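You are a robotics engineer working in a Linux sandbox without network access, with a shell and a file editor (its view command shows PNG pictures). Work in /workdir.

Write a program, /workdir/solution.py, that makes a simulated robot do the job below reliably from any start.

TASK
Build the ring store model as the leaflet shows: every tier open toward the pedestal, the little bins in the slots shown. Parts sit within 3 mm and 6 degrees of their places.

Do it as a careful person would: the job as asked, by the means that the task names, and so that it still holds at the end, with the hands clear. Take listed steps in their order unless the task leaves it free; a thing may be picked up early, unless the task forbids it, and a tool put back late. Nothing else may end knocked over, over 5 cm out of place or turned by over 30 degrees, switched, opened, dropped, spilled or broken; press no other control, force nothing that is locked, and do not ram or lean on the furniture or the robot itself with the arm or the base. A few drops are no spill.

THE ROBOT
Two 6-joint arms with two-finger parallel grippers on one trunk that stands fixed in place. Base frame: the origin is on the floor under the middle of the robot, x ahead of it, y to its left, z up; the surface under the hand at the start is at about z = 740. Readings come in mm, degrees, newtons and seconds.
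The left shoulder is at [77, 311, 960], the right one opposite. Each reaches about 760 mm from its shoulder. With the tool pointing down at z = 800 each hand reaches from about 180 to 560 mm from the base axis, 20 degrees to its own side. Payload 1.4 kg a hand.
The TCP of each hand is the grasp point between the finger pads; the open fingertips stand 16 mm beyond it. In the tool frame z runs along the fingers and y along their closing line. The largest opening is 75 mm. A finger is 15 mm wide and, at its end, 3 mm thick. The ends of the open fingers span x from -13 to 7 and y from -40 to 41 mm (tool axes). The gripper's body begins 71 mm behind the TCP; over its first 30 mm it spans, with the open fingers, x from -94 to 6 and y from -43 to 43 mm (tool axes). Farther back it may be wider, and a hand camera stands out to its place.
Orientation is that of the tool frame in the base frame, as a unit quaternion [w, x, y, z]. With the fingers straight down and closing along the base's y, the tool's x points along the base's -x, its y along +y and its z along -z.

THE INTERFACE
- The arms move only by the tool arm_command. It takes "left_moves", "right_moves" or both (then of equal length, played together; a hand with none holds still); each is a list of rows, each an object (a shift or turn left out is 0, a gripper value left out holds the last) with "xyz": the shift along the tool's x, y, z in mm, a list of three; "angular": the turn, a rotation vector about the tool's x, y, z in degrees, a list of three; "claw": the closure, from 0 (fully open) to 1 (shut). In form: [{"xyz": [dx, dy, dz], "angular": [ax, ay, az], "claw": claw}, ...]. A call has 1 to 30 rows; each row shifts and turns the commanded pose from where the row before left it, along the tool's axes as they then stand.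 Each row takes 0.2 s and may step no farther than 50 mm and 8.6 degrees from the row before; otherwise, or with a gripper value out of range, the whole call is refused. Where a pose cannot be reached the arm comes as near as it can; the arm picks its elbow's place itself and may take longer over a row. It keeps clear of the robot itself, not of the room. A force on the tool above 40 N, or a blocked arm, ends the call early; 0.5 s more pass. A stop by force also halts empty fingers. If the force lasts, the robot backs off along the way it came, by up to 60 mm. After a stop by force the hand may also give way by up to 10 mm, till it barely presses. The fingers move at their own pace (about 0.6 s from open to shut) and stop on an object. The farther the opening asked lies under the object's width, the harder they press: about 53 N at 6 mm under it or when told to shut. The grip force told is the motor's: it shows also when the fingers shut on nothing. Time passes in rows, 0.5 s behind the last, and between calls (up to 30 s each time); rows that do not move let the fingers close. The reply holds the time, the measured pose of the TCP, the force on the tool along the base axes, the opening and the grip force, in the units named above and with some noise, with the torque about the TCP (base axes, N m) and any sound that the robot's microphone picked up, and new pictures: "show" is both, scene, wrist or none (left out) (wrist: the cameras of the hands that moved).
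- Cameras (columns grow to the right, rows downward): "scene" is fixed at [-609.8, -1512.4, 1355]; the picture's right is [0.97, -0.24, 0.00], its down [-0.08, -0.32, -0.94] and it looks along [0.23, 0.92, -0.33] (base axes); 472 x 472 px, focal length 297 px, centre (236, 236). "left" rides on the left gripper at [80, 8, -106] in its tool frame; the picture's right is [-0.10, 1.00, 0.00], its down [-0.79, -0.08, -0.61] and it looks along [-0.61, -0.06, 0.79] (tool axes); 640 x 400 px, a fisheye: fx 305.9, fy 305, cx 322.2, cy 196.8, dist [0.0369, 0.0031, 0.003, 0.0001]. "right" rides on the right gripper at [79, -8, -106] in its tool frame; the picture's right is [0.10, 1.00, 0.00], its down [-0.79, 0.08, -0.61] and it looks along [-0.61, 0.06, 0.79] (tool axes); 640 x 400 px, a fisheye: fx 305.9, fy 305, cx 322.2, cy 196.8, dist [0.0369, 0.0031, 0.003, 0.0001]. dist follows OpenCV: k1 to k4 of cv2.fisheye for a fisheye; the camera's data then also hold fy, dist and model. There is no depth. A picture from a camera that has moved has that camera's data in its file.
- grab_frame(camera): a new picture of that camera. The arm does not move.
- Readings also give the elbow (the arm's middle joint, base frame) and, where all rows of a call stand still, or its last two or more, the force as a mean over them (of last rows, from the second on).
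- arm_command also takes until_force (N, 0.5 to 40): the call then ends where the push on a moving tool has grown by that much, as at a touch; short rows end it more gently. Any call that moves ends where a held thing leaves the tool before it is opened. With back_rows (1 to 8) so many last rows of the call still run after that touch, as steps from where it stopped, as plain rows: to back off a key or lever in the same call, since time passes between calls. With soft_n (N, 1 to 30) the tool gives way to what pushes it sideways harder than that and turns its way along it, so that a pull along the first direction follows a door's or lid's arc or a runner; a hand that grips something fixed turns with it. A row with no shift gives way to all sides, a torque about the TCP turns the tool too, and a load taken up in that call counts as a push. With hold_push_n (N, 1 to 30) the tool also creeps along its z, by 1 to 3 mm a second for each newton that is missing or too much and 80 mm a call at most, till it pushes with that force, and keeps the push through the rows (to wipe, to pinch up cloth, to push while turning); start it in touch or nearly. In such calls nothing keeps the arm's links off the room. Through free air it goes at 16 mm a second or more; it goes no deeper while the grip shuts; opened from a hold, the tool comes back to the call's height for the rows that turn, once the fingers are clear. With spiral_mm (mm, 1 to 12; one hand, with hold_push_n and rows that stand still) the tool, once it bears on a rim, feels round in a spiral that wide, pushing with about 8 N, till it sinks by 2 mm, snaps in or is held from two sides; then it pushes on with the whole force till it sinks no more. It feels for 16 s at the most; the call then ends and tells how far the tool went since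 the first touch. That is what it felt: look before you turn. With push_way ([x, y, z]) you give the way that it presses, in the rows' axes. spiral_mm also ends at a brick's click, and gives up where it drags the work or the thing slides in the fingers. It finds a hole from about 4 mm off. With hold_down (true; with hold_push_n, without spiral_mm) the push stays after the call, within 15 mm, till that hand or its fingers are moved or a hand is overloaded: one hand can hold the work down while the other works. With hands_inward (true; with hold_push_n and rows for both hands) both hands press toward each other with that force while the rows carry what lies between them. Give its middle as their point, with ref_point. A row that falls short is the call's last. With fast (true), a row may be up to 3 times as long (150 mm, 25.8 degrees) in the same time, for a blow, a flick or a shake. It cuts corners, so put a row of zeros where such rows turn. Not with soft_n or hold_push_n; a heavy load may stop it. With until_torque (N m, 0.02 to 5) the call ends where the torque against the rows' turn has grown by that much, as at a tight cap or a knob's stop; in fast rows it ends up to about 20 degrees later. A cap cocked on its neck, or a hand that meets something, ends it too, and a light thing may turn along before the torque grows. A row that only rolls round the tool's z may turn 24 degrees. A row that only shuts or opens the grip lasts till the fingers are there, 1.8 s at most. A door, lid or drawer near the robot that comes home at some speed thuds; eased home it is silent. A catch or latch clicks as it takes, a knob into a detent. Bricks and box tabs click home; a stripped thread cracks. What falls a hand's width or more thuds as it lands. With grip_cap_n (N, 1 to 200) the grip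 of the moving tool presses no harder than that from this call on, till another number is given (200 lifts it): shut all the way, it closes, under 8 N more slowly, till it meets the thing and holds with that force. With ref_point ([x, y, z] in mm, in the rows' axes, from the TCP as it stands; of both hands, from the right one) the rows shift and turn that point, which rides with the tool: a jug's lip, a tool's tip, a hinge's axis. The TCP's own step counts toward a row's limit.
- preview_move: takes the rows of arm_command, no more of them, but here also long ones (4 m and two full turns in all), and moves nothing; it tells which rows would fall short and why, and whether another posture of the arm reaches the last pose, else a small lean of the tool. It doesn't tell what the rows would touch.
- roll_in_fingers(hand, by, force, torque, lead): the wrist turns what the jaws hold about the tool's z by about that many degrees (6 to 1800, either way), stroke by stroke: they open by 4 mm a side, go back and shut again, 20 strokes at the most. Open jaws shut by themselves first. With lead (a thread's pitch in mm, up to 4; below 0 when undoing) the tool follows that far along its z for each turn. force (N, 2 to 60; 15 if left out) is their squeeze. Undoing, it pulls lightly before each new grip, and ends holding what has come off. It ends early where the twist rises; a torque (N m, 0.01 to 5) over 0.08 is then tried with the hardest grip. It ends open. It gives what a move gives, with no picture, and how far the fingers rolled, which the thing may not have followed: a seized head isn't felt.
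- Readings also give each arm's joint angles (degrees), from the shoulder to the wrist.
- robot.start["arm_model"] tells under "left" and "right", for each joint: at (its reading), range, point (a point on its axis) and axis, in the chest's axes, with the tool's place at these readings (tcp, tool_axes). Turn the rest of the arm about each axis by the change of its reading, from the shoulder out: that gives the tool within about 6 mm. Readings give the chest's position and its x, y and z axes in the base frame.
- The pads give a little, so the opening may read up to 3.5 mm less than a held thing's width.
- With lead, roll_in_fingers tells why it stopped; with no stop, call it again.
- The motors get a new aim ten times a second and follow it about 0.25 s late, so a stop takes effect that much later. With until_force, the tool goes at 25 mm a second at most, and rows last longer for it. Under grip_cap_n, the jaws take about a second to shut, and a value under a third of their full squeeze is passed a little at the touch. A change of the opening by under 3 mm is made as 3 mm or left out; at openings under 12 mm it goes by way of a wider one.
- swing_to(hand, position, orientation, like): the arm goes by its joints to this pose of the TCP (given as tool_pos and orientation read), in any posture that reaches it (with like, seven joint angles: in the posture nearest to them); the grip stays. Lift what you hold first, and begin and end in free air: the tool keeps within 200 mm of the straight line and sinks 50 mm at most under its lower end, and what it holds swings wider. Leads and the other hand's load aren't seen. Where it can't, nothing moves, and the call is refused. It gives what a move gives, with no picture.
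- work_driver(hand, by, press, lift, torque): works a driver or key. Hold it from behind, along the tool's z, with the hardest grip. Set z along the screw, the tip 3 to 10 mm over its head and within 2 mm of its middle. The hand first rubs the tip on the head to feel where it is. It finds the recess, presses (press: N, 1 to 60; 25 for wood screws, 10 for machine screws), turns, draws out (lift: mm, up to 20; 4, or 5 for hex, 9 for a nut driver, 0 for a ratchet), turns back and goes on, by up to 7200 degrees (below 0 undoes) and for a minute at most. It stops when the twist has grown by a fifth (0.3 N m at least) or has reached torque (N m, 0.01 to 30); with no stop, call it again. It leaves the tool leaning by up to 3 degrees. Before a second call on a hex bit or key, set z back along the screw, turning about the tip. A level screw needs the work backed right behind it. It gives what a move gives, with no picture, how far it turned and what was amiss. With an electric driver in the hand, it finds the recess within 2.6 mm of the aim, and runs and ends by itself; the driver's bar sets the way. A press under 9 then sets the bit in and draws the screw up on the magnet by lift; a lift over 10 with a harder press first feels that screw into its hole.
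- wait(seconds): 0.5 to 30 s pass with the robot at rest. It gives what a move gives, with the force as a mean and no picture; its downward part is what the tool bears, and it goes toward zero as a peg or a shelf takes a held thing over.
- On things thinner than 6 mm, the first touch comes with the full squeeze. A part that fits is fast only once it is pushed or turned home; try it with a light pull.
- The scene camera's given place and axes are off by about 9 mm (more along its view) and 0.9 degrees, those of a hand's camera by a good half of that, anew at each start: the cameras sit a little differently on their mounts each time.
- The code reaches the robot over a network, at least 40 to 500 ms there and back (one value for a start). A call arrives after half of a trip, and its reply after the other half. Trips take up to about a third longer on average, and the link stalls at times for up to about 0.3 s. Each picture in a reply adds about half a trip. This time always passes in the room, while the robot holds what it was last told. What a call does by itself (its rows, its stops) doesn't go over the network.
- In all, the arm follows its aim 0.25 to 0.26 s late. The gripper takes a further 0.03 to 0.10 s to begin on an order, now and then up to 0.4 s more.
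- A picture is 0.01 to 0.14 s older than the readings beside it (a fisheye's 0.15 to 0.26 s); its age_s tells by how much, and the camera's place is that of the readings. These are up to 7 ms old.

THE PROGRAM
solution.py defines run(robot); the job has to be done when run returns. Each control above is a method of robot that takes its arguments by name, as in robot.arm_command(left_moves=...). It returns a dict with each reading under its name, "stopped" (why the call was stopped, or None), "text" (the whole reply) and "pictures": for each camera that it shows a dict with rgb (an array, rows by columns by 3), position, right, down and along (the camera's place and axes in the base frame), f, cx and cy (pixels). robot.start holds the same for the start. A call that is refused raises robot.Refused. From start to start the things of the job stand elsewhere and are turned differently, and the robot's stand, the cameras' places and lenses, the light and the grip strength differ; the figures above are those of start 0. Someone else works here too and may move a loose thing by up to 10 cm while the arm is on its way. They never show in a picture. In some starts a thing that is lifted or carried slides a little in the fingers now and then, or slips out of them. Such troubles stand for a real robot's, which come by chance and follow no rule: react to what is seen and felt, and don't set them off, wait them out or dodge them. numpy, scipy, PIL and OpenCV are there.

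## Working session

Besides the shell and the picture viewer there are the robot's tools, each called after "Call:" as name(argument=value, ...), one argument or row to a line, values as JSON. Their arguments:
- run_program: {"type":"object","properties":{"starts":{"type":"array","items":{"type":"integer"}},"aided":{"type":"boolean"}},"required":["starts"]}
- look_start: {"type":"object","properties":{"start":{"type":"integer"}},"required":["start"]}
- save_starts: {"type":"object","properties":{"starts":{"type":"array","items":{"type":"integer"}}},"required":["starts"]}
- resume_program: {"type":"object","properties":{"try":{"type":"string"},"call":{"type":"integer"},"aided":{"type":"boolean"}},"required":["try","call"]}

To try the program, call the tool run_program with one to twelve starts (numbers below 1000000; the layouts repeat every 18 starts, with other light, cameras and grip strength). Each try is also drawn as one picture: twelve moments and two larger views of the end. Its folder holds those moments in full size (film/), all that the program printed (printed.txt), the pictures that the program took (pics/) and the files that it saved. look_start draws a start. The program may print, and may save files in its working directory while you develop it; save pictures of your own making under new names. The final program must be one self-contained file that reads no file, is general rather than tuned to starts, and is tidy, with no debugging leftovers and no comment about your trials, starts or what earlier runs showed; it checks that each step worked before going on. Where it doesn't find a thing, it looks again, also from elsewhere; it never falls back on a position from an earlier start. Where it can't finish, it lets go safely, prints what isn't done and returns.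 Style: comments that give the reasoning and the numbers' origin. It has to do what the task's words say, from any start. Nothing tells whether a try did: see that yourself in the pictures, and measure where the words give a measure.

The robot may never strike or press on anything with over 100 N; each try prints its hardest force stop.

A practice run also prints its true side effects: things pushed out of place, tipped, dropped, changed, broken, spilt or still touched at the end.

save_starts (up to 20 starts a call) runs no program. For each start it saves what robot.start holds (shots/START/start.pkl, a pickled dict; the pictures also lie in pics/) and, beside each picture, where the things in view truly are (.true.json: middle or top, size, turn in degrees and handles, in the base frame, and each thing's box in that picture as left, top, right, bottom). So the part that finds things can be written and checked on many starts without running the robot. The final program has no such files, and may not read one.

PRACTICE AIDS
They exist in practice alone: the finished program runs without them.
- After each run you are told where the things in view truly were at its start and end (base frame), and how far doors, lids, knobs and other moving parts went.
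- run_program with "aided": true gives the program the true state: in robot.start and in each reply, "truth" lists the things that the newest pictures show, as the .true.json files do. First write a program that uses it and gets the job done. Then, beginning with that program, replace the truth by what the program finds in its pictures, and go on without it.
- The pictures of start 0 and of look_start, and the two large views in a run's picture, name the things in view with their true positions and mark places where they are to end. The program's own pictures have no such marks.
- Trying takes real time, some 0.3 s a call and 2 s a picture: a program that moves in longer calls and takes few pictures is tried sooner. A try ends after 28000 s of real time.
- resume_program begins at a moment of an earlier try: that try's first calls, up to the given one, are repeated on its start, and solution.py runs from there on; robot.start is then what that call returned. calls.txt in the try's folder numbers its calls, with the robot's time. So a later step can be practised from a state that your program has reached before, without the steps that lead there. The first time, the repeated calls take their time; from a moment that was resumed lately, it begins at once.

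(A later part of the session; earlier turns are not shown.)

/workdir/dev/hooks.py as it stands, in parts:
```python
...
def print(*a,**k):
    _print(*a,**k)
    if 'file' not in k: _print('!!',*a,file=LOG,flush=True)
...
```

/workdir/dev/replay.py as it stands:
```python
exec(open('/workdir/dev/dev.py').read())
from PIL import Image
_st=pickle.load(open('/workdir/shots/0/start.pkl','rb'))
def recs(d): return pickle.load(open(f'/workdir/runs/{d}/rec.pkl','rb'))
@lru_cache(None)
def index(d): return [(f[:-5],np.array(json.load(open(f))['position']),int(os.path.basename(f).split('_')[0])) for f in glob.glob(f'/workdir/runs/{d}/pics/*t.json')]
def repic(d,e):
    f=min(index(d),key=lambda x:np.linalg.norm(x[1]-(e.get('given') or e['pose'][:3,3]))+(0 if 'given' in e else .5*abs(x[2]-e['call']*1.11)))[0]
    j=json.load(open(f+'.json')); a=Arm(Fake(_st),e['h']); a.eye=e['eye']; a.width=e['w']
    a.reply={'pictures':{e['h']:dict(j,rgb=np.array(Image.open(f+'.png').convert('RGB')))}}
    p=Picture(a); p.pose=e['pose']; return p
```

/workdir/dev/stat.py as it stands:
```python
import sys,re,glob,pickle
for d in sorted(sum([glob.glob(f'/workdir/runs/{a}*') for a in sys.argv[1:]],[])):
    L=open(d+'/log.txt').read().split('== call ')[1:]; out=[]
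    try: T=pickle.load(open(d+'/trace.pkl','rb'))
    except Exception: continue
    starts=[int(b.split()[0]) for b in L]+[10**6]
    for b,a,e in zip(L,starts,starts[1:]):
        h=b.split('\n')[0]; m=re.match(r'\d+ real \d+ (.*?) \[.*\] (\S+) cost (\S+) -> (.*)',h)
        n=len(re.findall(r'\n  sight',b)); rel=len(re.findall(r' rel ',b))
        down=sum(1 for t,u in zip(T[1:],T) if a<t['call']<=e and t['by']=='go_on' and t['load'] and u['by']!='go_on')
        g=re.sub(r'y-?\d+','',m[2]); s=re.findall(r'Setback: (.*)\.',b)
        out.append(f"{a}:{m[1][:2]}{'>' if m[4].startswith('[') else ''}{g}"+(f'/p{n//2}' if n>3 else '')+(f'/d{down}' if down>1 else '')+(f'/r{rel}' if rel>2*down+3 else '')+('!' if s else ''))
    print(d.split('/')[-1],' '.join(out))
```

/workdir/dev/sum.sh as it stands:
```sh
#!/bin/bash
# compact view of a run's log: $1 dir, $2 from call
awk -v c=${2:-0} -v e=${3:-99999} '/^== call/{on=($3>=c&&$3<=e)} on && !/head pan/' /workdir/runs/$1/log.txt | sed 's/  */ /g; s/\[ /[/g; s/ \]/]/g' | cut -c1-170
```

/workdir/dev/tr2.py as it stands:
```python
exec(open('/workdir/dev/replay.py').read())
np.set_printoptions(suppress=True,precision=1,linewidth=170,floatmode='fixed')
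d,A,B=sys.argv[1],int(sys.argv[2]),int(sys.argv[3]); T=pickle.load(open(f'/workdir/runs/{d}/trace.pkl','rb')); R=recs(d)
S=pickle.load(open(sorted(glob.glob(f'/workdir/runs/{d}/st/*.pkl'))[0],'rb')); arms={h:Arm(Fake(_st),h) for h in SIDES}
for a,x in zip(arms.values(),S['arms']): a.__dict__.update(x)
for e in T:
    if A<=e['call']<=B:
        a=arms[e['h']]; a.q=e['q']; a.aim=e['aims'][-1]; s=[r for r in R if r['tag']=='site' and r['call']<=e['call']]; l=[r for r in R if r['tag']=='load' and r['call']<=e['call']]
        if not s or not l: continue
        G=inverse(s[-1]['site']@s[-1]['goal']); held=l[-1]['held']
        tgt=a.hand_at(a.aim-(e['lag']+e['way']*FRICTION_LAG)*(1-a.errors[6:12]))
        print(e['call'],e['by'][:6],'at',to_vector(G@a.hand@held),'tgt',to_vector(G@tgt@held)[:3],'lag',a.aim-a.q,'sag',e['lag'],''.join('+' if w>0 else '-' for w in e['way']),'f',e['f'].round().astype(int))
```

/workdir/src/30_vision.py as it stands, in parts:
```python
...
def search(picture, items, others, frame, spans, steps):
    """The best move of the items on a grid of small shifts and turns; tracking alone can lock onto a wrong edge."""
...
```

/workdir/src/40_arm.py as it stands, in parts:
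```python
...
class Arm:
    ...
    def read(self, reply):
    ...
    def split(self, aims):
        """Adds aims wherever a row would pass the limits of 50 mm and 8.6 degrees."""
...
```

```bash
cd /workdir; python dev/stat.py 027 025; echo; dev/sum.sh 027_start8 404 404 | head -90
```

```text
025_start0 24:tiLw58p20 42:tiRw58p30! 50:tiLw58p30 67:tiRw58p25/d2 89:biRw16p25 104:biRw16p40/p2 125:tiLw58p20! 142:tiLw44p20 159:ti>Lw58p10 170:tiLw58p35 189:ti>Lw58p10 201:tiLw58p30 219:biRw16p30 237:biRw16p40! 285:biRw16p35 303:tiLw44p20!
025_start3 24:tiLw58p10 42:tiRw58p25 61:tiLw58p25 80:biRw16p15 97:biRw16p30 117:tiLw58p10 139:tiRw44p10 156:tiLw44p30! 164:tiLw44p30 178:biRw16p15 196:biRw16p30 210:tiLw58p-10 227:ti>Lw58p0 239:tiLw58p35 257:ti>Lw44p40 271:tiLw58p30 285:biRw16p-5/p4! 300:biRw16p15 314:bi>Rw16p5 329:biRw16p30/d2 351:bi>Rw56p25 362:biRw16p35/d2 379:beLw9p20 394:siRw59p20/d2 418:peRw31p10 436:fiLw18p20/d3
027_start5 24:tiRw58p10 41:tiRw58p-10 56:tiRw44p20 71:biRw16p10 84:biRw16p10 99:tiLw44p25 116:tiRw44p40 139:tiRw44p30 157:biRw16p25 172:biRw16p0 186:tiLw44p25 203:tiRw44p0 219:tiRw44p20 234:biRw16p25 249:biRw16p40 264:bi>Rw16p-15/p4! 279:bi>Lw16p25 294:biRw16p15 309:be>Lw9p10 323:beRw9p-10/d6/r18!
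027_start6 24:tiLw58p10! 32:tiLw58p10 49:tiLw58p35/r6 76:tiRw44p40 98:biRw16p15 114:biRw16p30/d4 145:tiLw58p0 161:tiLw58p40/p2 184:tiLw44p30 207:biRw16p20/d2 229:biRw16p25 244:tiLw58p-10 263:ti>Lw58p10 276:tiRw58p25! 302:tiRw58p45! 324:tiRw44p20 349:ti>Lw58p10 364:tiRw58p35/p2 388:bi>Rw16p0 402:biRw16p30 424:bi>Rw16p-5/p4! 439:bi>Rw16p-20/p4! 461:bi>Rw56p0 473:biRw16p30/d2 494:bi>Rw56p30 506:biRw16p30/d2 524:beLw9p20 539:siRw59p20/d4 575:peRw31p10 603:fiRw18p10! 617:fi>Rw26p20 630:fi>Rw48p35 643:fiRw48p10
027_start7 24:fi>Rw18p20 36:tiLw58p10 52:tiLw58p20/d2 73:tiLw58p25 87:biRw16p10 105:biRw16p25 119:tiLw58p10/d2 143:tiLw58p20 160:tiRw58p0 178:biRw16p25 193:biRw16p5 211:tiLw58p-10 227:ti>Lw58p-20 240:tiLw58p25 259:ti>Lw44p-10 270:tiRw58p20 287:biRw16p25 300:biLw16p-20/p4! 314:biLw16p40/d6/r18! 392:biRw16p25! 416:biRw16p5! 440:biRw16p40! 463:biRw16p-15/p4! 482:biRw16p-15/p4! 497:biRw16p15! 517:biRw16p-5/p4! 538:bi>Rw56p10 551:bi>Rw56p10 562:bi>Rw56p10 573:bi>Rw56p10 584:bi>Rw56p10 595:bi>Rw56p10 606:bi>Rw56p10 618:bi>Rw56p10 629:bi>Rw56p10 640:bi>Rw56p10 651:bi>Rw56p10 662:bi>Rw56p10 673:bi>Rw56p10 684:bi>Rw56p10
027_start8 24:tiLw58p10 42:tiLw58p20 59:tiLw58p25 78:biRw16p10 93:biLw16p25 108:tiLw44p10 124:tiLw44p25 139:tiRw44p30 157:biRw16p30 173:biRw16p10 185:tiLw44p10 208:tiLw44p30 225:ti>Lw58p40 239:tiRw58p20 254:biRw16p25/p2 273:biLw16p-20/p4! 288:bi>Rw16p5 301:biLw16p25 318:bi>Rw16p-20/p4! 340:biLw16p-20/p4! 355:biLw16p-10/p4! 377:bi>Rw37p-30 388:biLw16p25 404:beLw9p25/d7/r23!

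== call 404 real 635 beam [555. 324. -94.] Lw9y18p25 cost 1.2 -> beam 
 sight 0.78 moved [-0.1 -1.3 0.7 -0.2]
 sight 0.77 moved [1.2 0.7 0.2 -0.3]
 grip 0 7.8 40.1
 411 rel [3.2 -4.4 40.1 -1.1 1.2 0.1] site [0.6 1.1 1.5] 0.71 load 0.76 [-0.8 -2.4 -0.] f [11. -4. 2.]
 414 rel [-0.4 2.7 9.5 1. -0.5 0.1] site [1.1 0.1 0.9] 0.72 load 0.76 [-0. 0.3 0.1] f [-0. 1. 2.]
 416 rel [0.1 1.1 9.7 0.6 -0.1 0.1] site [0.9 0. 0.9] 0.71 load 0.75 [0. -0.2 0.] f [-2. 2. 2.]
 417 rel [-0.2 0.4 5.1 0.2 -0.4 0.2] site [1.6 0.2 0.2] 0.72 load 0.76 [-0. -0.1 -0.1] f [-8. 4. 2.]
 418 rel [-0.2 -0. 2.8 -0.4 -1. -0.] site [2.4 0.6 0.5] 0.71 load 0.74 [0.1 -0.1 -0.2] f [-7. 3. 3.]
 421 rel [1.3 2.4 9.9 1. -0.6 0.2] site [1.7 0.4 0.5] 0.71 load 0.74 [-0. 0.3 -0.] f [0. -0. 1.]
 423 rel [0.5 2.2 11.1 1. -0.3 -0.1] site [1.5 0.8 0.6] 0.72 load 0.74 [-0. -0.1 -0.1] f [0. 1. 2.]
 424 rel [0.3 1.1 5.9 0.3 -0.3 -0.] site [1.5 0.8 0.3] 0.72 load 0.76 [0. -0.2 -0.1] f [-1. 1. 4.]
 425 rel [-0.2 0.2 3.3 -0.3 -1.2 0.1] site [2.2 0.6 0.2] 0.67 load 0.76 [0.1 -0.2 -0.4] f [-7. 4. 5.]
 428 rel [2.8 3. 9.7 0.9 -0.3 0.] site [1.4 0.4 0.6] 0.70 load 0.75 [-0.1 0.4 -0.1] f [1. 1. 2.]
 430 rel [0.4 1.3 7.9 0.5 -0.3 -0.3] site [1.4 0.3 0.6] 0.70 load 0.74 [0. -0.1 0.] f [2. 0. 2.]
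 431 rel [0.6 1. 5.6 0.3 -0.3 0.2] site [1.5 0.6 0.5] 0.69 load 0.76 [0. 0. -0.] f [-9. 4. 3.]
 432 rel [0.3 0.8 5.2 0.2 -0.5 0.4] site [1.6 0.6 0.1] 0.69 load 0.75 [0. -0. -0.1] f [-3. 3. 5.]
 435 rel [0.7 2.4 10.8 0.8 -0.2 0.2] site [1. 0.7 0.9] 0.70 load 0.75 [-0. 0.2 -0.] f [2. 1. 2.]
 436 rel [0.9 1.2 5.6 0.3 -0.1 0.4] site [1.3 0.6 0.4] 0.67 load 0.76 [0. -0.2 0.] f [-5. 3. 3.]
 441 rel [1.6 1.1 8.7 0.8 -0.4 0.2] site [1.2 0.5 0.7] 0.69 load 0.74 [0. -0.1 0.] f [0. 0. 2.]
 442 rel [1. 0.5 5.9 0.7 -0.2 0.3] site [1.6 0.6 0.3] 0.69 load 0.75 [-0. -0. -0.] f [-6. 4. 4.]
 443 rel [0.9 0.6 5.5 0.4 -0.3 0.4] site [1.6 0.8 0.3] 0.69 load 0.75 [-0. 0.1 -0.] f [-10. 5. 5.]
 447 rel [2.2 2.4 12.1 1. -0.4 -0.1] site [1. 0.6 0.9] 0.70 load 0.74 [0. 0.1 0.] f [-0. 0. 2.]
 448 rel [1.6 2.1 6.2 0.7 0. 0.3] site [0.8 0.8 0.4] 0.70 load 0.76 [-0. -0. -0.] f [0. 0. 6.]
 451 rel [1. 1.3 10.2 0.9 -0.5 -0.1] site [1. 0.7 0.8] 0.70 load 0.75 [0. -0. 0.1] f [1. 1. 2.]
 452 rel [0.5 0.4 5.4 0.3 -0.4 0.2] site [1.4 0.8 0.2] 0.69 load 0.76 [0. -0.1 -0.] f [-7. 4. 3.]
 453 rel [0.5 0.5 5.1 0.2 -0.4 0.3] site [1.5 0.7 0.1] 0.70 load 0.76 [0. 0. -0.] f [0. 3. 7.]
!! Setback: the beam does not go home.
Traceback (most recent call last):
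 File "<string>", line 89, in dev_run
 File "/workdir/src/60_task.py", line 395, in build
 self.attempt(self.next_move(part, self.missing(step)))
 ~~~~~~~~~~~~^^^^^^^^^^^^^^^^^^^^^^^^^^^^^^^^^^^^^^^^^^
 File "/workdir/src/60_task.py", line 355, in attempt
 self.empty(move.arm)
 ~~~~~~~~~~^^^^^^^^^^
 File "/workdir/src/60_task.py", line 344, in empty
 self.set_down(arm, self.planner.refuge(arm))
 ~~~~~~~~~~~~~~~~~~~^^^^^
 File "/workdir/src/55_plan.py", line 356, in refuge
 raise Failed(f"there is no room to set the {arm.load.part} down")
<run_path>.Failed: there is no room to set the beam down

!! EXC Failed('there is no room to set the beam down')
!! calls 455 real 743 missing ['beam', 'sign', 'pedestal']
```

```bash
cd /workdir; python dev/tr2.py 027_start8 405 460 | cut -c1-200; cat dev/beamx.py; ls dev
```

```text
405 follow at [ 174.4 -218.8  -39.9   -0.9    0.0 -110.9] tgt [ 173.9 -224.2  -33.5] lag [-0.2  0.8  0.8 -1.3 -0.7 -0.5] sag [ 0.1  0.0  0.4 -0.7  0.1  0.1] +++-++ f [-10  -4   0]
407 run_in at [ 175.2 -213.5  -66.8    0.2    0.7 -111.4] tgt [ 176.1 -212.5  -69.1] lag [ 0.3  1.0  2.2 -2.1  0.4  0.8] sag [ 0.1  0.0  0.4 -0.7  0.1  0.1] +++-++ f [0 1 2]
408 go_on at [ 174.4 -214.2 -100.8   -0.0    0.5 -111.5] tgt [ 175.6 -213.2 -101.6] lag [ 0.2  1.0  2.2 -1.9  0.4  0.8] sag [-0.0 -0.2  1.2 -1.3 -0.1  0.2] +++-++ f [0 0 3]
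409 grip at [ 175.2 -212.6 -102.9    0.2    0.7 -111.4] tgt [ 175.6 -213.2 -101.6] lag [ 0.2  1.0  1.7 -1.6  0.4  0.7] sag [-0.0 -0.2  1.2 -1.3 -0.1  0.2] +++-++ f [4 2 4]
410 follow at [ 176.2 -210.6  -86.0    0.9    0.8 -111.4] tgt [ 171.5 -222.8  -50.5] lag [ 0.2 -2.1  0.1 -0.1  0.2  0.7] sag [-0.0 -0.2  1.2 -1.3 -0.1  0.2] +++-++ f [ 0  1 -4]
411 follow at [ 3.2 -4.4 40.1 -1.1  1.2  0.1] tgt [ 0.4  0.2 73.1] lag [-0.2 -2.2  1.3 -1.5  0.2  0.8] sag [-0.0 -0.2  1.2 -1.3 -0.1  0.2] +++-++ f [11 -4  2]
412 run_in at [-1.3 -1.1  7.4  0.2  0.3  0.2] tgt [ 0.5  1.0 10.4] lag [ 0.2  1.0  1.6 -2.1  0.1  0.7] sag [-0.0 -0.2  1.2 -1.3 -0.1  0.2] +++-++ f [0 0 3]
413 run_in at [-0.4  1.3  9.3  0.7 -0.4 -0.0] tgt [ 0.5  1.0 10.4] lag [ 0.4  1.1  1.4 -1.8  0.3  0.8] sag [-0.1 -0.2  1.0 -1.4 -0.4  0.1] +++-++ f [1 0 3]
414 seat at [-0.4  2.7  9.5  1.0 -0.5  0.1] tgt [-0.3  2.1 10.0] lag [ 0.3  1.0  1.4 -1.7  0.3  0.8] sag [-0.0 -0.2  0.8 -1.3 -0.3  0.2] +++-++ f [0 1 2]
415 run_in at [ 0.0  1.1 10.1  0.5 -0.2  0.1] tgt [ 0.5  1.0 10.4] lag [ 0.3  0.9  1.8 -2.2  0.2  0.7] sag [-0.0 -0.2  0.8 -1.3 -0.3  0.2] +++-++ f [-1  1  2]
416 seat at [ 0.1  1.1  9.7  0.6 -0.1  0.1] tgt [ 0.2  1.3 10.3] lag [ 0.3  0.8  1.8 -2.2  0.2  0.7] sag [ 0.0 -0.3  1.0 -1.5 -0.3  0.1] +++-++ f [-2  2  2]
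417 go_on at [-0.2  0.4  5.1  0.2 -0.4  0.2] tgt [-1.4 -1.2 -2.6] lag [ 0.3  1.9  1.4 -1.7  0.3  0.6] sag [ 0.0 -0.3  1.0 -1.5 -0.3  0.1] +++-++ f [-8  4  2]
418 go_on at [-0.2 -0.0  2.8 -0.4 -1.0 -0.0] tgt [-2.8 -3.1 -9.9] lag [ 0.3  2.4  1.4 -1.5  0.5  0.5] sag [ 0.0 -0.3  1.0 -1.5 -0.3  0.1] +++-++ f [-7  3  3]
419 follow at [-0.7  0.3  4.0 -0.3 -1.0  0.1] tgt [-0.1  2.9 33.0] lag [ 0.4 -2.2  1.4 -1.5  0.5  0.5] sag [ 0.0 -0.3  1.0 -1.5 -0.3  0.1] +++-++ f [ 3  0 -2]
420 run_in at [-0.2  1.4 10.2  0.7 -0.6  0.1] tgt [ 0.4  1.0 10.4] lag [ 0.4  1.2  1.1 -1.6  0.5  0.7] sag [ 0.0 -0.3  1.0 -1.5 -0.3  0.1] +++-++ f [1 0 2]
421 seat at [ 1.3  2.4  9.9  1.0 -0.6  0.2] tgt [ 0.6  1.9 10.0] lag [ 0.4  1.1  1.1 -1.4  0.4  0.7] sag [ 0.1 -0.1  0.5 -1.0 -0.2  0.1] +++-++ f [0 0 1]
422 run_in at [-0.3  2.1 11.4  0.9 -0.2  0.0] tgt [ 0.4  1.1 10.4] lag [ 0.5  1.1  1.4 -1.7  0.3  0.7] sag [ 0.1 -0.1  0.5 -1.0 -0.2  0.1] +++-++ f [0 1 2]
423 seat at [ 0.5  2.2 11.1  1.0 -0.3 -0.1] tgt [ 0.2  1.4 11.3] lag [ 0.5  1.1  1.3 -1.5  0.3  0.7] sag [ 0.2 -0.1  0.6 -1.1 -0.3  0.1] +++-++ f [0 1 2]
424 go_on at [ 0.3  1.1  5.9  0.3 -0.3 -0.0] tgt [-1.0 -1.1 -3.3] lag [ 0.4  2.2  1.2 -1.4  0.3  0.6] sag [ 0.2 -0.1  0.6 -1.1 -0.3  0.1] +++-++ f [-1  1  4]
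425 go_on at [-0.2  0.2  3.3 -0.3 -1.2  0.1] tgt [ -2.3  -2.4 -10.7] lag [ 0.5  2.6  1.3 -1.5  0.7  0.3] sag [ 0.2 -0.1  0.6 -1.1 -0.3  0.1] +++-++ f [-7  4  5]
426 follow at [-0.8  0.4  5.0 -0.1 -1.2  0.1] tgt [ 0.3  3.5 32.2] lag [ 0.5 -1.7  1.1 -1.4  0.6  0.3] sag [ 0.2 -0.1  0.6 -1.1 -0.3  0.1] +++-++ f [11 -4  1]
427 run_in at [ 1.5  1.9 10.6  0.8 -0.4 -0.1] tgt [ 0.4  1.4 10.4] lag [ 0.4  1.1  1.5 -1.6  0.3  0.8] sag [ 0.2 -0.1  0.6 -1.1 -0.3  0.1] +++-++ f [0 2 2]
428 seat at [ 2.8  3.0  9.7  0.9 -0.3  0.0] tgt [2.4 2.3 9.9] lag [ 0.4  1.0  1.4 -1.4  0.3  0.7] sag [ 0.1 -0.1  0.7 -1.0 -0.2  0.1] +++-++ f [1 1 2]
429 run_in at [ 0.0  0.6  7.9  0.3 -0.2 -0.3] tgt [ 0.5  1.5 10.4] lag [ 0.5  0.7  1.7 -1.9  0.5  1.0] sag [ 0.1 -0.1  0.7 -1.0 -0.2  0.1] +++-++ f [2 1 3]
430 seat at [ 0.4  1.3  7.9  0.5 -0.3 -0.3] tgt [0.0 0.9 8.4] lag [ 0.4  0.7  1.7 -1.7  0.5  1.0] sag [ 0.1 -0.4  0.9 -1.2 -0.1  0.4] +++-++ f [2 0 2]
431 go_on at [ 0.6  1.0  5.6  0.3 -0.3  0.2] tgt [-1.0 -1.1 -3.4] lag [ 0.4  1.8  1.5 -1.6  0.6  0.5] sag [ 0.1 -0.4  0.9 -1.2 -0.1  0.4] +++-++ f [-9  4  3]
432 go_on at [ 0.3  0.8  5.2  0.2 -0.5  0.4] tgt [ -1.6  -2.5 -10.6] lag [ 0.4  2.6  1.5 -1.5  0.5  0.4] sag [ 0.1 -0.4  0.9 -1.2 -0.1  0.4] +++-++ f [-3  3  5]
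433 follow at [ 0.3  1.2  6.8  0.3 -0.7  0.4] tgt [ 1.1  3.6 33.0] lag [ 0.5 -2.0  1.5 -1.5  0.6  0.4] sag [ 0.1 -0.4  0.9 -1.2 -0.1  0.4] +++-++ f [ 4 -1 -1]
434 run_in at [-0.3  1.7 11.8  0.7 -0.3  0.1] tgt [ 0.3  1.1 10.4] lag [ 0.5  0.8  1.9 -2.1  0.4  1.0] sag [ 0.1 -0.4  0.9 -1.2 -0.1  0.4] +++-++ f [0 1 2]
435 seat at [ 0.7  2.4 10.8  0.8 -0.2  0.2] tgt [ 0.6  1.6 10.5] lag [ 0.5  0.8  1.9 -1.9  0.3  0.9] sag [ 0.2 -0.4  1.1 -1.4 -0.1  0.4] +++-++ f [2 1 2]
436 go_on at [ 0.9  1.2  5.6  0.3 -0.1  0.4] tgt [-0.8 -0.7 -3.9] lag [ 0.4  2.1  1.2 -1.3  0.5  0.6] sag [ 0.2 -0.4  1.1 -1.4 -0.1  0.4] +++-++ f [-5  3  3]
437 follow at [ 0.7  1.8  6.8  0.4 -0.2  0.5] tgt [ 1.6  4.5 35.5] lag [ 0.5 -2.0  1.2 -1.3  0.5  0.5] sag [ 0.2 -0.4  1.1 -1.4 -0.1  0.4] +++-++ f [-1  1 -4]
438 run_in at [-1.6  2.1 10.2  0.7 -0.2  0.3] tgt [ 0.1  1.1 10.4] lag [ 0.6  0.9  1.7 -1.9  0.3  0.9] sag [ 0.2 -0.4  1.1 -1.4 -0.1  0.4] +++-++ f [1 2 2]
439 run_in at [-0.3  2.6 12.6  0.9 -0.1 -0.3] tgt [ 0.1  1.1 10.4] lag [ 0.6  0.6  2.7 -2.6  0.2  1.2] sag [ 0.3 -0.4  1.0 -1.3 -0.2  0.3] +++-++ f [1 1 3]
440 run_in at [ 1.2  0.4  9.7  0.7 -0.3  0.0] tgt [ 0.1  1.1 10.4] lag [ 0.5  0.8  1.8 -1.9  0.3  0.9] sag [ 0.3 -0.5  1.5 -1.6 -0.3  0.5] +++-++ f [0 0 2]
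441 seat at [ 1.6  1.1  8.7  0.8 -0.4  0.2] tgt [0.6 0.8 9.8] lag [ 0.5  0.9  1.5 -1.5  0.3  0.9] sag [ 0.2 -0.4  1.3 -1.4 -0.3  0.4] +++-++ f [0 0 2]
442 go_on at [ 1.0  0.5  5.9  0.7 -0.2  0.3] tgt [-0.6 -1.1 -2.5] lag [ 0.5  1.9  1.6 -1.6  0.2  0.8] sag [ 0.2 -0.4  1.3 -1.4 -0.3  0.4] +++-++ f [-6  4  4]
443 go_on at [ 0.9  0.6  5.5  0.4 -0.3  0.4] tgt [ -1.1  -2.6 -10.4] lag [ 0.5  2.5  1.9 -1.8  0.2  0.8] sag [ 0.2 -0.4  1.3 -1.4 -0.3  0.4] +++-++ f [-10   5   5]
444 follow at [ 0.8  0.7  6.4  0.5 -0.3  0.4] tgt [ 1.5  3.4 32.8] lag [ 0.5 -2.0  1.9 -1.8  0.2  0.8] sag [ 0.2 -0.4  1.3 -1.4 -0.3  0.4] +++-++ f [ 2  1 -1]
445 run_in at [-0.6 -0.9  8.3  0.2 -0.1 -0.0] tgt [ 0.4  0.9 10.4] lag [ 0.6  0.7  1.8 -2.2  0.3  1.1] sag [ 0.2 -0.4  1.3 -1.4 -0.3  0.4] +++-++ f [1 1 2]
446 run_in at [ 1.3  1.7 12.9  0.9 -0.4 -0.0] tgt [ 0.4  0.9 10.4] lag [ 0.5  0.8  2.1 -2.3  0.3  1.0] sag [ 0.3 -0.5  1.1 -1.6 -0.2  0.4] +++-++ f [1 1 2]
447 seat at [ 2.2  2.4 12.1  1.0 -0.4 -0.1] tgt [ 1.4  1.5 10.9] lag [ 0.5  0.8  2.1 -2.2  0.3  1.0] sag [ 0.3 -0.4  1.2 -1.6 -0.3  0.4] +++-++ f [0 0 2]
448 go_on at [1.6 2.1 6.2 0.7 0.0 0.3] tgt [ 0.5 -1.2 -4.8] lag [ 0.5  2.1  1.7 -1.8  0.1  0.8] sag [ 0.3 -0.4  1.2 -1.6 -0.3  0.4] +++-++ f [0 0 6]
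449 follow at [ 2.0  2.0  7.4  0.7 -0.1  0.3] tgt [ 2.9  3.9 33.4] lag [ 0.5 -1.9  1.7 -1.8  0.1  0.7] sag [ 0.3 -0.4  1.2 -1.6 -0.3  0.4] +++-++ f [ 6 -2 -1]
450 run_in at [ 0.7  0.1 10.4  0.7 -0.5 -0.1] tgt [ 0.5  0.5 10.4] lag [ 0.6  1.0  1.6 -2.0  0.5  1.0] sag [ 0.3 -0.4  1.2 -1.6 -0.3  0.4] +++-++ f [0 1 1]
451 seat at [ 1.0  1.3 10.2  0.9 -0.5 -0.1] tgt [ 0.4  0.3 10.0] lag [ 0.6  1.0  1.5 -1.7  0.4  1.0] sag [ 0.3 -0.3  0.9 -1.4 -0.1  0.4] +++-++ f [1 1 2]
452 go_on at [ 0.5  0.4  5.4  0.3 -0.4  0.2] tgt [-1.0 -2.0 -3.5] lag [ 0.5  1.9  1.6 -1.7  0.4  0.7] sag [ 0.3 -0.3  0.9 -1.4 -0.1  0.4] +++-++ f [-7  4  3]
453 go_on at [ 0.5  0.5  5.1  0.2 -0.4  0.3] tgt [ -1.7  -3.1 -10.9] lag [ 0.5  2.7  1.6 -1.7  0.4  0.7] sag [ 0.3 -0.3  0.9 -1.4 -0.1  0.4] +++-++ f [0 3 7]
454 follow at [ 0.3  0.8  6.7  0.3 -0.5  0.3] tgt [ 1.0  3.0 32.2] lag [ 0.6 -1.8  1.6 -1.7  0.5  0.7] sag [ 0.3 -0.3  0.9 -1.4 -0.1  0.4] +++-++ f [4 1 0]
455 follow at [ 1.3  3.7 36.4  1.0 -0.6  0.3] tgt [ 0.0  0.8 43.9] lag [ 0.5  1.0 -0.1  0.1  0.2  0.7] sag [ 0.3 -0.3  0.9 -1.4 -0.1  0.4] +++-++ f [-12   5  -4]
exec(open('/workdir/dev/hooks.py').read())
np.set_printoptions(suppress=True,precision=1,linewidth=170,floatmode='fixed')
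OUT=open('out.txt','w')
def out(*a): _print(*a,file=OUT,flush=True)
def then(b):
    beam=[t for t in b.things if t.kind=='beam'][0]; m=b.next_move('beam',b.missing(b.steps[6])); a=m.arm; goal=m.goal; out(gname(a,m.grasp))
    b.pick(a,beam,m.grasp); site=np.eye(4); rng=np.random.default_rng(1)
    def measure(p):
        nonlocal site
        b.sight_load(p,b.items(beam,move=site)); site=b.sight_site(p,goal,[(beam.shape,p.hand@a.held)])
        return to_vector(inverse(site@goal)@p.hand@a.held)
    rel=lambda q:to_vector(inverse(site@goal)@a.hand_at(q)@a.held)
    measure(b.hover(a,goal@inverse(a.held),50))
    for n in range(30):
        want=site@goal@shift(*rng.uniform(-1,1,2),5.5)@rot(2,rng.uniform(-.4,.4))
        q=a.sunk(a.joints_for(want@inverse(a.held)),-9); c0=CALLS[0]
        a.line_up(a.hand_at(q),20,1.0); r=measure(a.command([a.aim],look=True)); pred=rel(a.sunk(a.links,r[2]-5.5))
        r2=measure(a.sink(r[2]+PRESS,look=True)); f=a.force.round()
        r3=measure(a.sink(3,look=True)) if r2[2]>1.5 else r2
        out(n,CALLS[0]-c0,'pred',pred[[0,1,3,4,5]],'got',r2,f[2],'then',r3[2:5],'IN' if r3[2]<1.5 else '')
        a.follow([a.sunk(a.links,r3[2]-16)],4)
def run(robot): dev_run(robot,'/workdir/runs/027_start8/st/404.pkl',then)
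beamx.py
cal3.py
dev.py
draw.py
ends.py
fing0.py
fitbase.py
fitfing.py
fitparts.py
fitparts2.py
fittier.py
fric.py
hooks.py
keep.pkl
kinfit.py
lay0.pkl
lay10.pkl
lay11.pkl
lay12.pkl
lay13.pkl
lay17.pkl
lay2.pkl
lay4.pkl
lay9.pkl
lib0.py
log6.pkl
log7.pkl
log8.pkl
noise.py
nudge.py
old.py
ph.py
pics.py
pnp6.pkl
rect.py
rect2.py
replay.py
rim.py
st.pkl
stat.py
stick.py
stub.py
sum.sh
surv.py
teye.py
tfind.py
tplan.py
tr.py
tr2.py
tright.py
vis0.py
why.py
x3.pkl
```

```bash
cd /workdir; cat runs/030_start8/out.txt | sed 's/  */ /g; s/\[ /[/g'; dev/sum.sh 027_start7 314 314 | head -50
```

```text
Lw9y18p25
0 7 pred [-0.6 3.1 0.1 -0.6 -0.0] got [-0.7 3.1 6.3 0.1 -0.1 -0.0] 3.0 then [5.6 -0.0 0.2] 
1 6 pred [1.5 0.3 0.2 0.3 0.2] got [1.2 0.5 5.7 0.3 -0.0 0.3] 5.0 then [5.7 0.3 0.0] 
2 4 pred [1.4 1.0 0.5 0.1 0.2] got [1.4 1.4 6.4 0.8 0.2 0.3] 4.0 then [6.3 0.7 0.2] 
3 3 pred [-1.2 0.0 0.2 0.1 -0.1] got [-1.0 -0.4 0.8 -0.4 0.0 -0.2] 2.0 then [0.8 -0.4 0.0] IN
4 5 pred [-0.4 1.4 0.4 0.1 -0.1] got [-0.5 -0.0 0.6 -0.1 0.2 -0.2] 1.0 then [0.6 -0.1 0.2] IN
5 4 pred [0.8 -0.5 0.3 0.5 0.0] got [0.7 -0.2 3.6 0.3 0.2 0.0] 5.0 then [3.5 0.2 0.2] 
6 4 pred [0.0 0.8 0.3 0.1 0.4] got [-0.4 -0.3 0.3 -0.1 0.1 0.1] 3.0 then [0.3 -0.1 0.1] IN
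7 3 pred [0.3 0.3 0.5 0.0 0.4] got [-0.1 -0.2 0.2 0.1 0.2 0.0] 2.0 then [0.2 0.1 0.2] IN
8 5 pred [1.7 1.8 0.3 -0.1 0.2] got [1.5 1.9 6.1 0.4 -0.1 0.3] 6.0 then [5.7 0.3 0.0] 
9 5 pred [-0.4 0.1 0.2 0.1 0.6] got [0.2 -1.1 5.7 0.4 0.0 0.6] 4.0 then [4.3 0.2 0.6] 
10 4 pred [0.4 -0.4 0.4 -0.2 0.2] got [-0.5 -0.3 0.2 0.0 0.2 0.1] 1.0 then [0.2 0.0 0.2] IN
11 5 pred [0.9 -0.2 -0.5 -0.4 0.2] got [0.2 0.6 4.3 -0.2 -0.4 0.4] 2.0 then [4.2 -0.3 -0.4] 
12 3 pred [-0.2 1.4 0.3 -0.0 0.4] got [-0.8 -0.2 0.1 -0.1 0.2 0.2] 4.0 then [0.1 -0.1 0.2] IN
13 6 pred [0.3 1.1 0.1 -0.5 0.6] got [0.1 1.3 5.0 0.4 -0.2 0.7] 5.0 then [4.9 0.5 -0.3] 
14 4 pred [1.3 1.3 -0.0 0.0 0.3] got [1.3 2.5 5.8 0.1 -0.2 0.6] 4.0 then [5.6 0.0 -0.1] 
15 5 pred [0.8 1.6 0.3 0.2 0.5] got [0.8 1.6 5.6 0.5 -0.1 0.6] 3.0 then [5.3 0.4 -0.1] 
16 4 pred [0.2 1.9 -0.1 -0.5 0.3] got [-0.1 1.8 4.8 0.0 -0.3 0.5] 5.0 then [4.7 0.0 -0.4] 
17 5 pred [1.7 1.0 0.4 0.1 0.3] got [1.5 0.8 5.2 0.3 -0.1 0.5] 3.0 then [5.2 0.1 -0.1] 
18 4 pred [0.8 0.7 0.5 0.2 0.6] got [1.3 0.8 5.3 0.4 -0.2 0.5] 3.0 then [5.3 0.3 -0.2] 
19 5 pred [1.1 1.5 0.2 0.1 0.1] got [0.9 1.6 5.3 0.3 0.0 0.2] 5.0 then [5.2 0.2 -0.0] 
20 3 pred [0.5 0.4 0.4 0.2 0.3] got [-0.2 -0.4 0.6 -0.0 0.1 0.1] 2.0 then [0.6 -0.0 0.1] IN
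21 5 pred [1.7 -0.2 0.1 0.2 -0.1] got [1.1 0.2 4.4 0.2 0.0 0.1] 4.0 then [0.5 -0.1 -0.0] IN
22 4 pred [-0.8 0.9 -0.1 0.1 0.4] got [0.2 1.8 5.0 0.1 -0.3 0.7] 3.0 then [5.0 0.1 -0.3] 
23 5 pred [1.2 0.9 0.0 0.2 0.4] got [1.7 0.5 5.1 0.0 -0.1 0.3] 4.0 then [5.0 -0.0 -0.1] 
24 5 pred [0.4 0.6 0.2 0.1 0.2] got [0.5 0.0 3.2 0.1 0.2 -0.0] 4.0 then [0.3 -0.2 0.3] IN
25 5 pred [-1.0 1.8 -0.3 -0.6 0.8] got [-0.2 1.3 3.6 -0.2 -0.5 0.6] 3.0 then [2.9 -0.5 -0.8] 
26 5 pred [2.2 1.4 0.4 -0.2 0.4] got [2.0 1.5 6.1 0.5 -0.3 0.6] 4.0 then [5.7 0.4 -0.1] 
27 3 pred [0.2 1.0 0.4 0.1 -0.1] got [-0.0 0.1 0.8 0.2 0.4 -0.2] 4.0 then [0.8 0.2 0.4] IN
28 4 pred [1.7 0.9 0.2 0.2 0.6] got [1.5 0.5 5.2 0.3 -0.1 0.3] 5.0 then [5.0 0.2 -0.2] 
29 5 pred [-0.2 0.1 0.5 0.1 0.1] got [-0.1 -0.3 0.2 0.0 0.2 -0.1] 2.0 then [0.2 0.0 0.2] IN
== call 314 real 515 bin [226. -61. 117.] Lw16y90p40 cost 1.4 -> bin 3 of the left tower 
 sight 0.82 moved [-2.6 -5.2 -1.1 -0.1]
 sight 0.61 moved [-0.5 -0.3 -1.1 0.3]
 grip 28 10.2 0.0
 322 rel [4. 1.4 63.9 -0.4 -0.8 -0.] site [0.1 -3.8 -1.2] 0.63 load 0.61 [2.5 1.1 -0.5] f [0. -1. 2.]
 328 rel [2.8 -0.2 25.6 0.6 -2.2 0.5] site [-1.6 -4.1 -1.3] 0.62 load 0.70 [0.7 0.2 -1.1] f [0. 1. 3.]
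 335 rel [2.6 -6.4 16.5 -1.5 -1.4 0.2] site [-1.2 -4.2 -1.] 0.62 load 0.71 [0.3 0.4 -1.3] f [1. 0. 3.]
 342 rel [-0.1 3.8 31.2 3.1 -0.8 -0.] site [-1.8 -3.5 -0.9] 0.62 load 0.75 [0.1 0.7 -1.3] f [1. -0. 4.]
 349 rel [2.3 -3.1 21.4 0. -1.3 0.6] site [-1.3 -4.4 -0.7] 0.63 load 0.75 [-0.2 0.9 -1.3] f [0. 1. 2.]
 351 rel [1.6 -1.8 24.2 -1. -0.5 0.4] site [-1.9 -3.8 -0.7] 0.61 load 0.76 [-0.1 0.5 -0.] f [1. 1. 1.]
 352 rel [1.1 -1.7 0.1 -0.3 -0.7 0.9] site [-1.8 -4.8 -1.1] 0.61 load 0.69 [0.1 -0.1 -0.3] f [0. -0. 4.]
 355 rel [-0.1 -2.1 24.5 -0.3 -0. 0.7] site [-1.5 -3.6 -0.4] 0.57 load 0.73 [0.3 -0. 0.3] f [-0. 1. 2.]
 356 rel [-1.7 -1. 2.7 0.4 -0. 0.8] site [-1.8 -3.9 -0.8] 0.60 load 0.73 [-0. 0.1 0.] f [0. -0. 3.]
 364 rel [4. -4.2 15.3 -1.4 -0.2 1.] site [-1.4 -3.5 -0.4] 0.57 load 0.73 [0.3 0.3 -0.7] f [-0. 0. 3.]
 368 rel [2.4 -0.7 27.1 0.2 -0.1 0.5] site [-1.4 -2.9 -0.3] 0.56 load 0.76 [0.2 0.1 -0.2] f [1. 1. 2.]
 369 rel [1.5 0. 12.1 2.1 0.5 0.2] site [-3.6 -1.9 -1.1] 0.58 load 0.74 [0.2 -0.2 -0.1] f [2. -4. 10.]
 370 rel [1.1 1.6 11.3 4.1 1.1 -0.2] site [-4. -3.1 -2.] 0.58 load 0.73 [0. -0. -0.5] f [0. -4. 14.]
 375 rel [-2.3 -2.9 23.2 -0. 1.1 -0.2] site [-1.4 -3.2 -0.7] 0.58 load 0.73 [0.1 0.2 -0.6] f [0. 2. 2.]
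 376 rel [-2.9 -3.3 2.8 0.7 1.3 -0.7] site [-1.3 -3.7 -0.7] 0.61 load 0.70 [0.1 -0.1 0.] f [2. -1. 5.]
 381 rel [0.9 -1.5 26.3 0.2 0.3 -0.1] site [-1.4 -3.4 -0.3] 0.58 load 0.73 [0.1 0.3 -0.1] f [0. 0. 2.]
 382 rel [-0.4 -0.9 3.6 0.6 0.5 -0.2] site [-1.8 -3.7 -0.9] 0.59 load 0.72 [-0. 0.2 -0.] f [1. -1. 5.]
 383 rel [-0.3 -1.1 3.8 1.5 0.7 -0.4] site [-2.2 -3.8 -1.3] 0.59 load 0.71 [0.1 -0. 0.] f [2. -2. 8.]
!! Setback: the bin does not go home.
 grip 1.0 0.0 20.3
 sight 0.83 moved [-0.6 -0.5 -0.5 -0.]
```

```bash
cd /workdir; cat > dev/desc.py <<'EOF'
import sys,re,glob
import numpy as np
np.set_printoptions(suppress=True,precision=1,linewidth=170,floatmode='fixed')
kind=sys.argv[1]
for d in sorted(sum([glob.glob(f'/workdir/runs/{a}*') for a in sys.argv[2:]],[])):
    for b in open(d+'/log.txt').read().split('== call ')[1:]:
        h=b.split('\n')[0]
        if h.split()[3]!=kind or '-> [' in h: continue
        R=[np.array(list(map(float,x.split()))) for x in re.findall(r' rel \[(.*?)\]',b)]
        s=re.findall(r'sits (\w+) \[.*?\] \[(.*?)\]',b)
        print(d[-9:],h.split()[0],re.search(r'[LR]w\S+',h)[0],' | '.join(' '.join(f'{v:.1f}' for v in r[:3]) for r in R[1:8]),'=>',[(a[0],' '.join(c.split())) for a,c in s])
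EOF
python dev/desc.py bin 025 027
```

```text
25_start0 89 Rw16y-90p25 -0.4 -0.6 28.3 | 0.6 -0.3 1.4 => [('T', '1. -0.2 1. 0.7')]
25_start0 104 Rw16y-90p40 0.3 -2.4 29.2 | -0.5 -0.0 28.6 | 0.1 -1.6 0.7 => [('T', '-0. -0.7 0.8 -0.3')]
25_start0 219 Rw16y-90p30 -1.3 -0.8 23.8 | -0.2 -0.4 0.7 => [('T', '-0. -0.2 0.9 0.')]
25_start0 237 Rw16y-90p40 1.1 -5.3 33.0 | 1.1 -2.7 31.1 | 0.7 -3.3 30.9 | -2.9 -2.5 35.5 => []
25_start0 285 Rw16y-90p35 -0.6 -2.8 29.7 | -0.1 0.4 22.5 | 1.1 -1.0 3.7 | 1.5 -0.8 0.3 => [('T', '1.7 -0.2 0.7 -0.3')]
25_start3 80 Rw16y-90p15 2.1 0.2 26.1 | 0.9 -1.4 27.5 | 0.0 -0.9 0.9 => [('T', '-0. -0.6 1.3 -0.1')]
25_start3 97 Rw16y-90p30 4.2 -2.6 28.5 | 1.1 -2.5 28.5 | 1.0 0.4 27.4 | 1.4 -1.4 0.7 => [('T', '1.7 -0.9 0.6 0.')]
25_start3 178 Rw16y90p15 -3.0 0.7 31.0 | -0.2 0.1 28.9 | 0.2 0.0 0.7 => [('T', '0.3 -0.4 1. -0.6')]
25_start3 196 Rw16y-90p30 0.8 -0.5 29.1 | 1.5 -1.1 0.7 => [('T', '1.7 -0.7 0.7 0.5')]
25_start3 285 Rw16y-90p-5  => []
25_start3 300 Rw16y-90p15 1.3 0.4 26.5 | 1.7 0.4 -0.1 => [('T', '1.6 1.1 0.9 -0.2')]
25_start3 329 Rw16y-90p30 0.9 0.4 26.1 | 2.1 -0.7 0.3 | 2.0 -0.2 27.6 | -0.5 -0.7 28.7 | 0.0 -0.9 0.1 => [('T', '0.1 -0.6 0.3 -0.6')]
25_start3 362 Rw16y-90p35 0.5 -0.8 28.6 | 0.7 -1.6 -0.1 | 1.4 0.8 27.8 | 1.2 -1.4 -0.1 => [('T', '0.2 1.6 0.9 -1.2')]
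27_start5 71 Rw16y-90p10 -0.4 -1.6 29.4 | 0.1 -0.9 0.7 => [('T', '-0.2 -0.6 1.1 -0.4')]
27_start5 84 Rw16y90p10 -1.9 1.7 28.5 | -0.6 0.7 27.1 | -0.3 0.2 1.1 => [('T', '-0.5 -0.1 1.4 0.1')]
27_start5 157 Rw16y-90p25 -0.7 -1.5 28.1 | -0.4 -1.5 1.4 => [('T', '-0.2 -0.8 0.7 0.1')]
27_start5 172 Rw16y-90p0 0.8 -0.9 27.9 | 0.5 0.2 0.4 => [('T', '0.5 0. 1.4 -0.2')]
27_start5 234 Rw16y-90p25 -0.2 -0.7 25.4 | 0.2 -1.3 1.0 => [('T', '-0.1 -0.6 0.7 -0.3')]
27_start5 249 Rw16y-90p40 0.5 -2.0 26.9 | 0.9 -1.2 0.2 => [('T', '1.3 -0.4 0.9 -0.4')]
27_start5 294 Rw16y-90p15 0.9 -2.9 29.0 | 0.1 -2.1 27.3 | 0.9 -1.6 1.7 => [('T', '0.8 -0.1 0.6 0.')]
27_start6 98 Rw16y-90p15 1.1 -0.6 30.3 | 1.2 -0.2 2.0 => [('T', '1.1 -0.4 0.7 -1.')]
27_start6 114 Rw16y90p30 2.0 0.5 28.8 | 0.3 0.3 28.8 | -0.3 1.9 0.6 | 0.2 0.8 26.0 | -0.1 2.3 0.6 | -0.9 -0.2 27.9 | -0.8 2.3 0.7 => [('T', '1. 1.4 0.6 -0.4')]
27_start6 207 Rw16y-90p20 1.5 0.8 27.3 | 1.7 0.9 0.9 | 1.0 0.3 28.1 | 1.6 0.6 1.0 => [('T', '1.5 0.7 1. -0.7')]
27_start6 229 Rw16y-90p25 1.6 -1.5 29.4 | 0.1 -1.3 27.6 | -0.0 -1.1 0.8 => [('T', '1.7 -0.4 0.7 0.5')]
27_start6 402 Rw16y-90p30 -0.1 2.3 23.4 | -0.4 -1.5 27.2 | -0.5 -0.3 0.3 => [('T', '-0.8 -0.3 0.5 -1.8')]
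27_start6 473 Rw16y90p30 0.0 -0.9 24.4 | -1.9 -0.3 0.5 | 0.9 -0.5 29.8 | 0.7 -0.5 0.7 => [('T', '-2. 0.1 1.1 -0.5')]
27_start6 506 Rw16y-90p30 -1.2 -1.7 25.4 | -0.1 -2.1 0.2 | -0.2 -1.5 25.9 | 0.4 -0.5 -0.0 => [('T', '0.3 -0.7 0.3 0.')]
27_start7 87 Rw16y-90p10 2.2 -0.9 24.7 | 1.1 -0.5 26.0 | 0.9 -0.4 1.2 => [('T', '1.1 -0.6 0.9 -0.3')]
27_start7 105 Rw16y-90p25 0.8 -2.8 29.7 | -0.3 0.6 28.2 | 0.7 -1.2 1.5 => [('T', '0.7 -1.3 0.8 -0.6')]
27_start7 178 Rw16y90p25 0.9 1.0 27.6 | 0.6 1.4 0.9 => [('T', '0.6 0.6 0.6 -1.1')]
27_start7 193 Rw16y-90p5 1.3 -2.9 27.8 | 0.8 -0.3 28.5 | -0.1 0.4 0.5 => [('T', '-1.2 -0.4 0.9 0.5')]
27_start7 287 Rw16y-90p25 -0.6 -0.6 27.4 | 0.2 -0.4 0.6 => [('T', '-2.2 -0.6 0.1 -0.1')]
27_start7 300 Lw16y-90p-20  => []
27_start7 314 Lw16y90p40 2.8 -0.2 25.6 | 2.6 -6.4 16.5 | -0.1 3.8 31.2 | 2.3 -3.1 21.4 | 1.6 -1.8 24.2 | 1.1 -1.7 0.1 | -0.1 -2.1 24.5 => []
27_start7 392 Rw16y-90p25  => []
27_start7 416 Rw16y-90p5  => []
27_start7 440 Rw16y-90p40  => []
27_start7 463 Rw16y-90p-15  => []
27_start7 482 Rw16y-90p-15  => []
27_start7 497 Rw16y-90p15  => []
27_start7 517 Rw16y-90p-5  => []
27_start8 78 Rw16y-90p10 0.0 -0.6 27.4 | -0.9 -0.2 1.0 => [('T', '-0.7 -0.2 0.8 -0.1')]
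27_start8 93 Lw16y-90p25 -1.0 -0.7 27.4 | -0.8 -1.1 1.0 => [('T', '-0.6 -0.7 0.9 0.9')]
27_start8 157 Rw16y-90p30 0.1 -1.2 27.6 | 0.7 -0.9 0.6 => [('T', '0.9 -0.8 0.7 0.2')]
27_start8 173 Rw16y-90p10 -0.8 -1.0 26.7 | -1.8 0.0 0.9 => [('T', '-1.7 -0.1 0.4 -0.3')]
27_start8 254 Rw16y90p25 0.7 -0.0 23.9 | -0.3 -0.1 1.0 => [('T', '0.3 -0.1 0.4 -2.')]
27_start8 273 Lw16y-90p-20  => []
27_start8 301 Lw16y-90p25 0.6 -1.4 28.4 | 0.6 -1.2 0.9 => [('T', '0.7 -0.6 1. 0.4')]
27_start8 340 Lw16y-90p-20  => []
27_start8 355 Lw16y-90p-10  => []
27_start8 388 Lw16y-90p25 -0.9 -1.6 29.0 | 0.5 -0.9 1.0 => [('T', '0.4 -0.2 1.1 0.7')]
```

```bash
cd /workdir; cat dev/replay.py; cat dev/draw.py | head -40; ls runs/027_start6 | head; ls runs/027_start6/pics | head -5; du -sh runs; df -h /workdir | tail -1
```

```text
exec(open('/workdir/dev/dev.py').read())
from PIL import Image
_st=pickle.load(open('/workdir/shots/0/start.pkl','rb'))
def recs(d): return pickle.load(open(f'/workdir/runs/{d}/rec.pkl','rb'))
@lru_cache(None)
def index(d): return [(f[:-5],np.array(json.load(open(f))['position']),int(os.path.basename(f).split('_')[0])) for f in glob.glob(f'/workdir/runs/{d}/pics/*t.json')]
def repic(d,e):
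    f=min(index(d),key=lambda x:np.linalg.norm(x[1]-(e.get('given') or e['pose'][:3,3]))+(0 if 'given' in e else .5*abs(x[2]-e['call']*1.11)))[0]
    j=json.load(open(f+'.json')); a=Arm(Fake(_st),e['h']); a.eye=e['eye']; a.width=e['w']
    a.reply={'pictures':{e['h']:dict(j,rgb=np.array(Image.open(f+'.png').convert('RGB')))}}
    p=Picture(a); p.pose=e['pose']; return p
np.set_printoptions(precision=2,suppress=True,linewidth=170)
def draw(pic,groups,crop=None,size=None,k=2,gain=True):
    """groups: list of (items, others); flipped upright"""
    if crop is None: crop=(0,0,640,400)
    if isinstance(crop,str):
        a=np.vstack([pic.project(apply(T,sh.corners)) for sh,T in groups[0][0]]); c=(a.min(0)+a.max(0))/2; h=int((a.max(0)-a.min(0)).max()/2*float(crop)+8); crop=(int(c[0])-h,int(c[1])-h,int(c[0])+h,int(c[1])+h)
    if size: k=size/(crop[2]-crop[0])
    w,h=int(round((crop[2]-crop[0])*k)),int(round((crop[3]-crop[1])*k))
    M=np.array([[-k,0,k*crop[2]],[0,-k,k*crop[3]]],float)
    im=cv2.warpAffine(pic.rgb[...,::-1].copy(),M,(w,h),flags=cv2.INTER_CUBIC)
    im=np.clip(im*(235/max(np.percentile(im,99),1) if gain else 1),0,255).astype(np.uint8)
    for j,(items,others) in enumerate(groups):
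        if not items: continue
        for p in Edges(pic,items,others).pixels@M[:,:2].T+M[:,2]: cv2.circle(im,(int(p[0]*16),int(p[1]*16)),10,[(0,0,255),(0,200,0),(255,0,255),(0,255,255)][j%4],-1,cv2.LINE_AA,4)
    return im
def label(im,t):
    cv2.putText(im,t,(4,16),0,.5,(0,0,0),3); cv2.putText(im,t,(4,16),0,.5,(0,255,255),1); return im
def mosaic(ims,cols,name='/workdir/pics/a.png'):
    ims=list(ims)
    while len(ims)%cols: ims.append(np.zeros_like(ims[0]))
    cv2.imwrite(name,np.vstack([np.hstack(ims[i:i+cols]) for i in range(0,len(ims),cols)]))
calls.txt
film
film.png
log.txt
m
pics
printed.txt
rec.pkl
solution.py
st
000_left.json
000_left.png
000_right.json
000_right.png
000_scene.json
1.3G	runs
/dev/vda        252G  2.8G   79G   4% /
```

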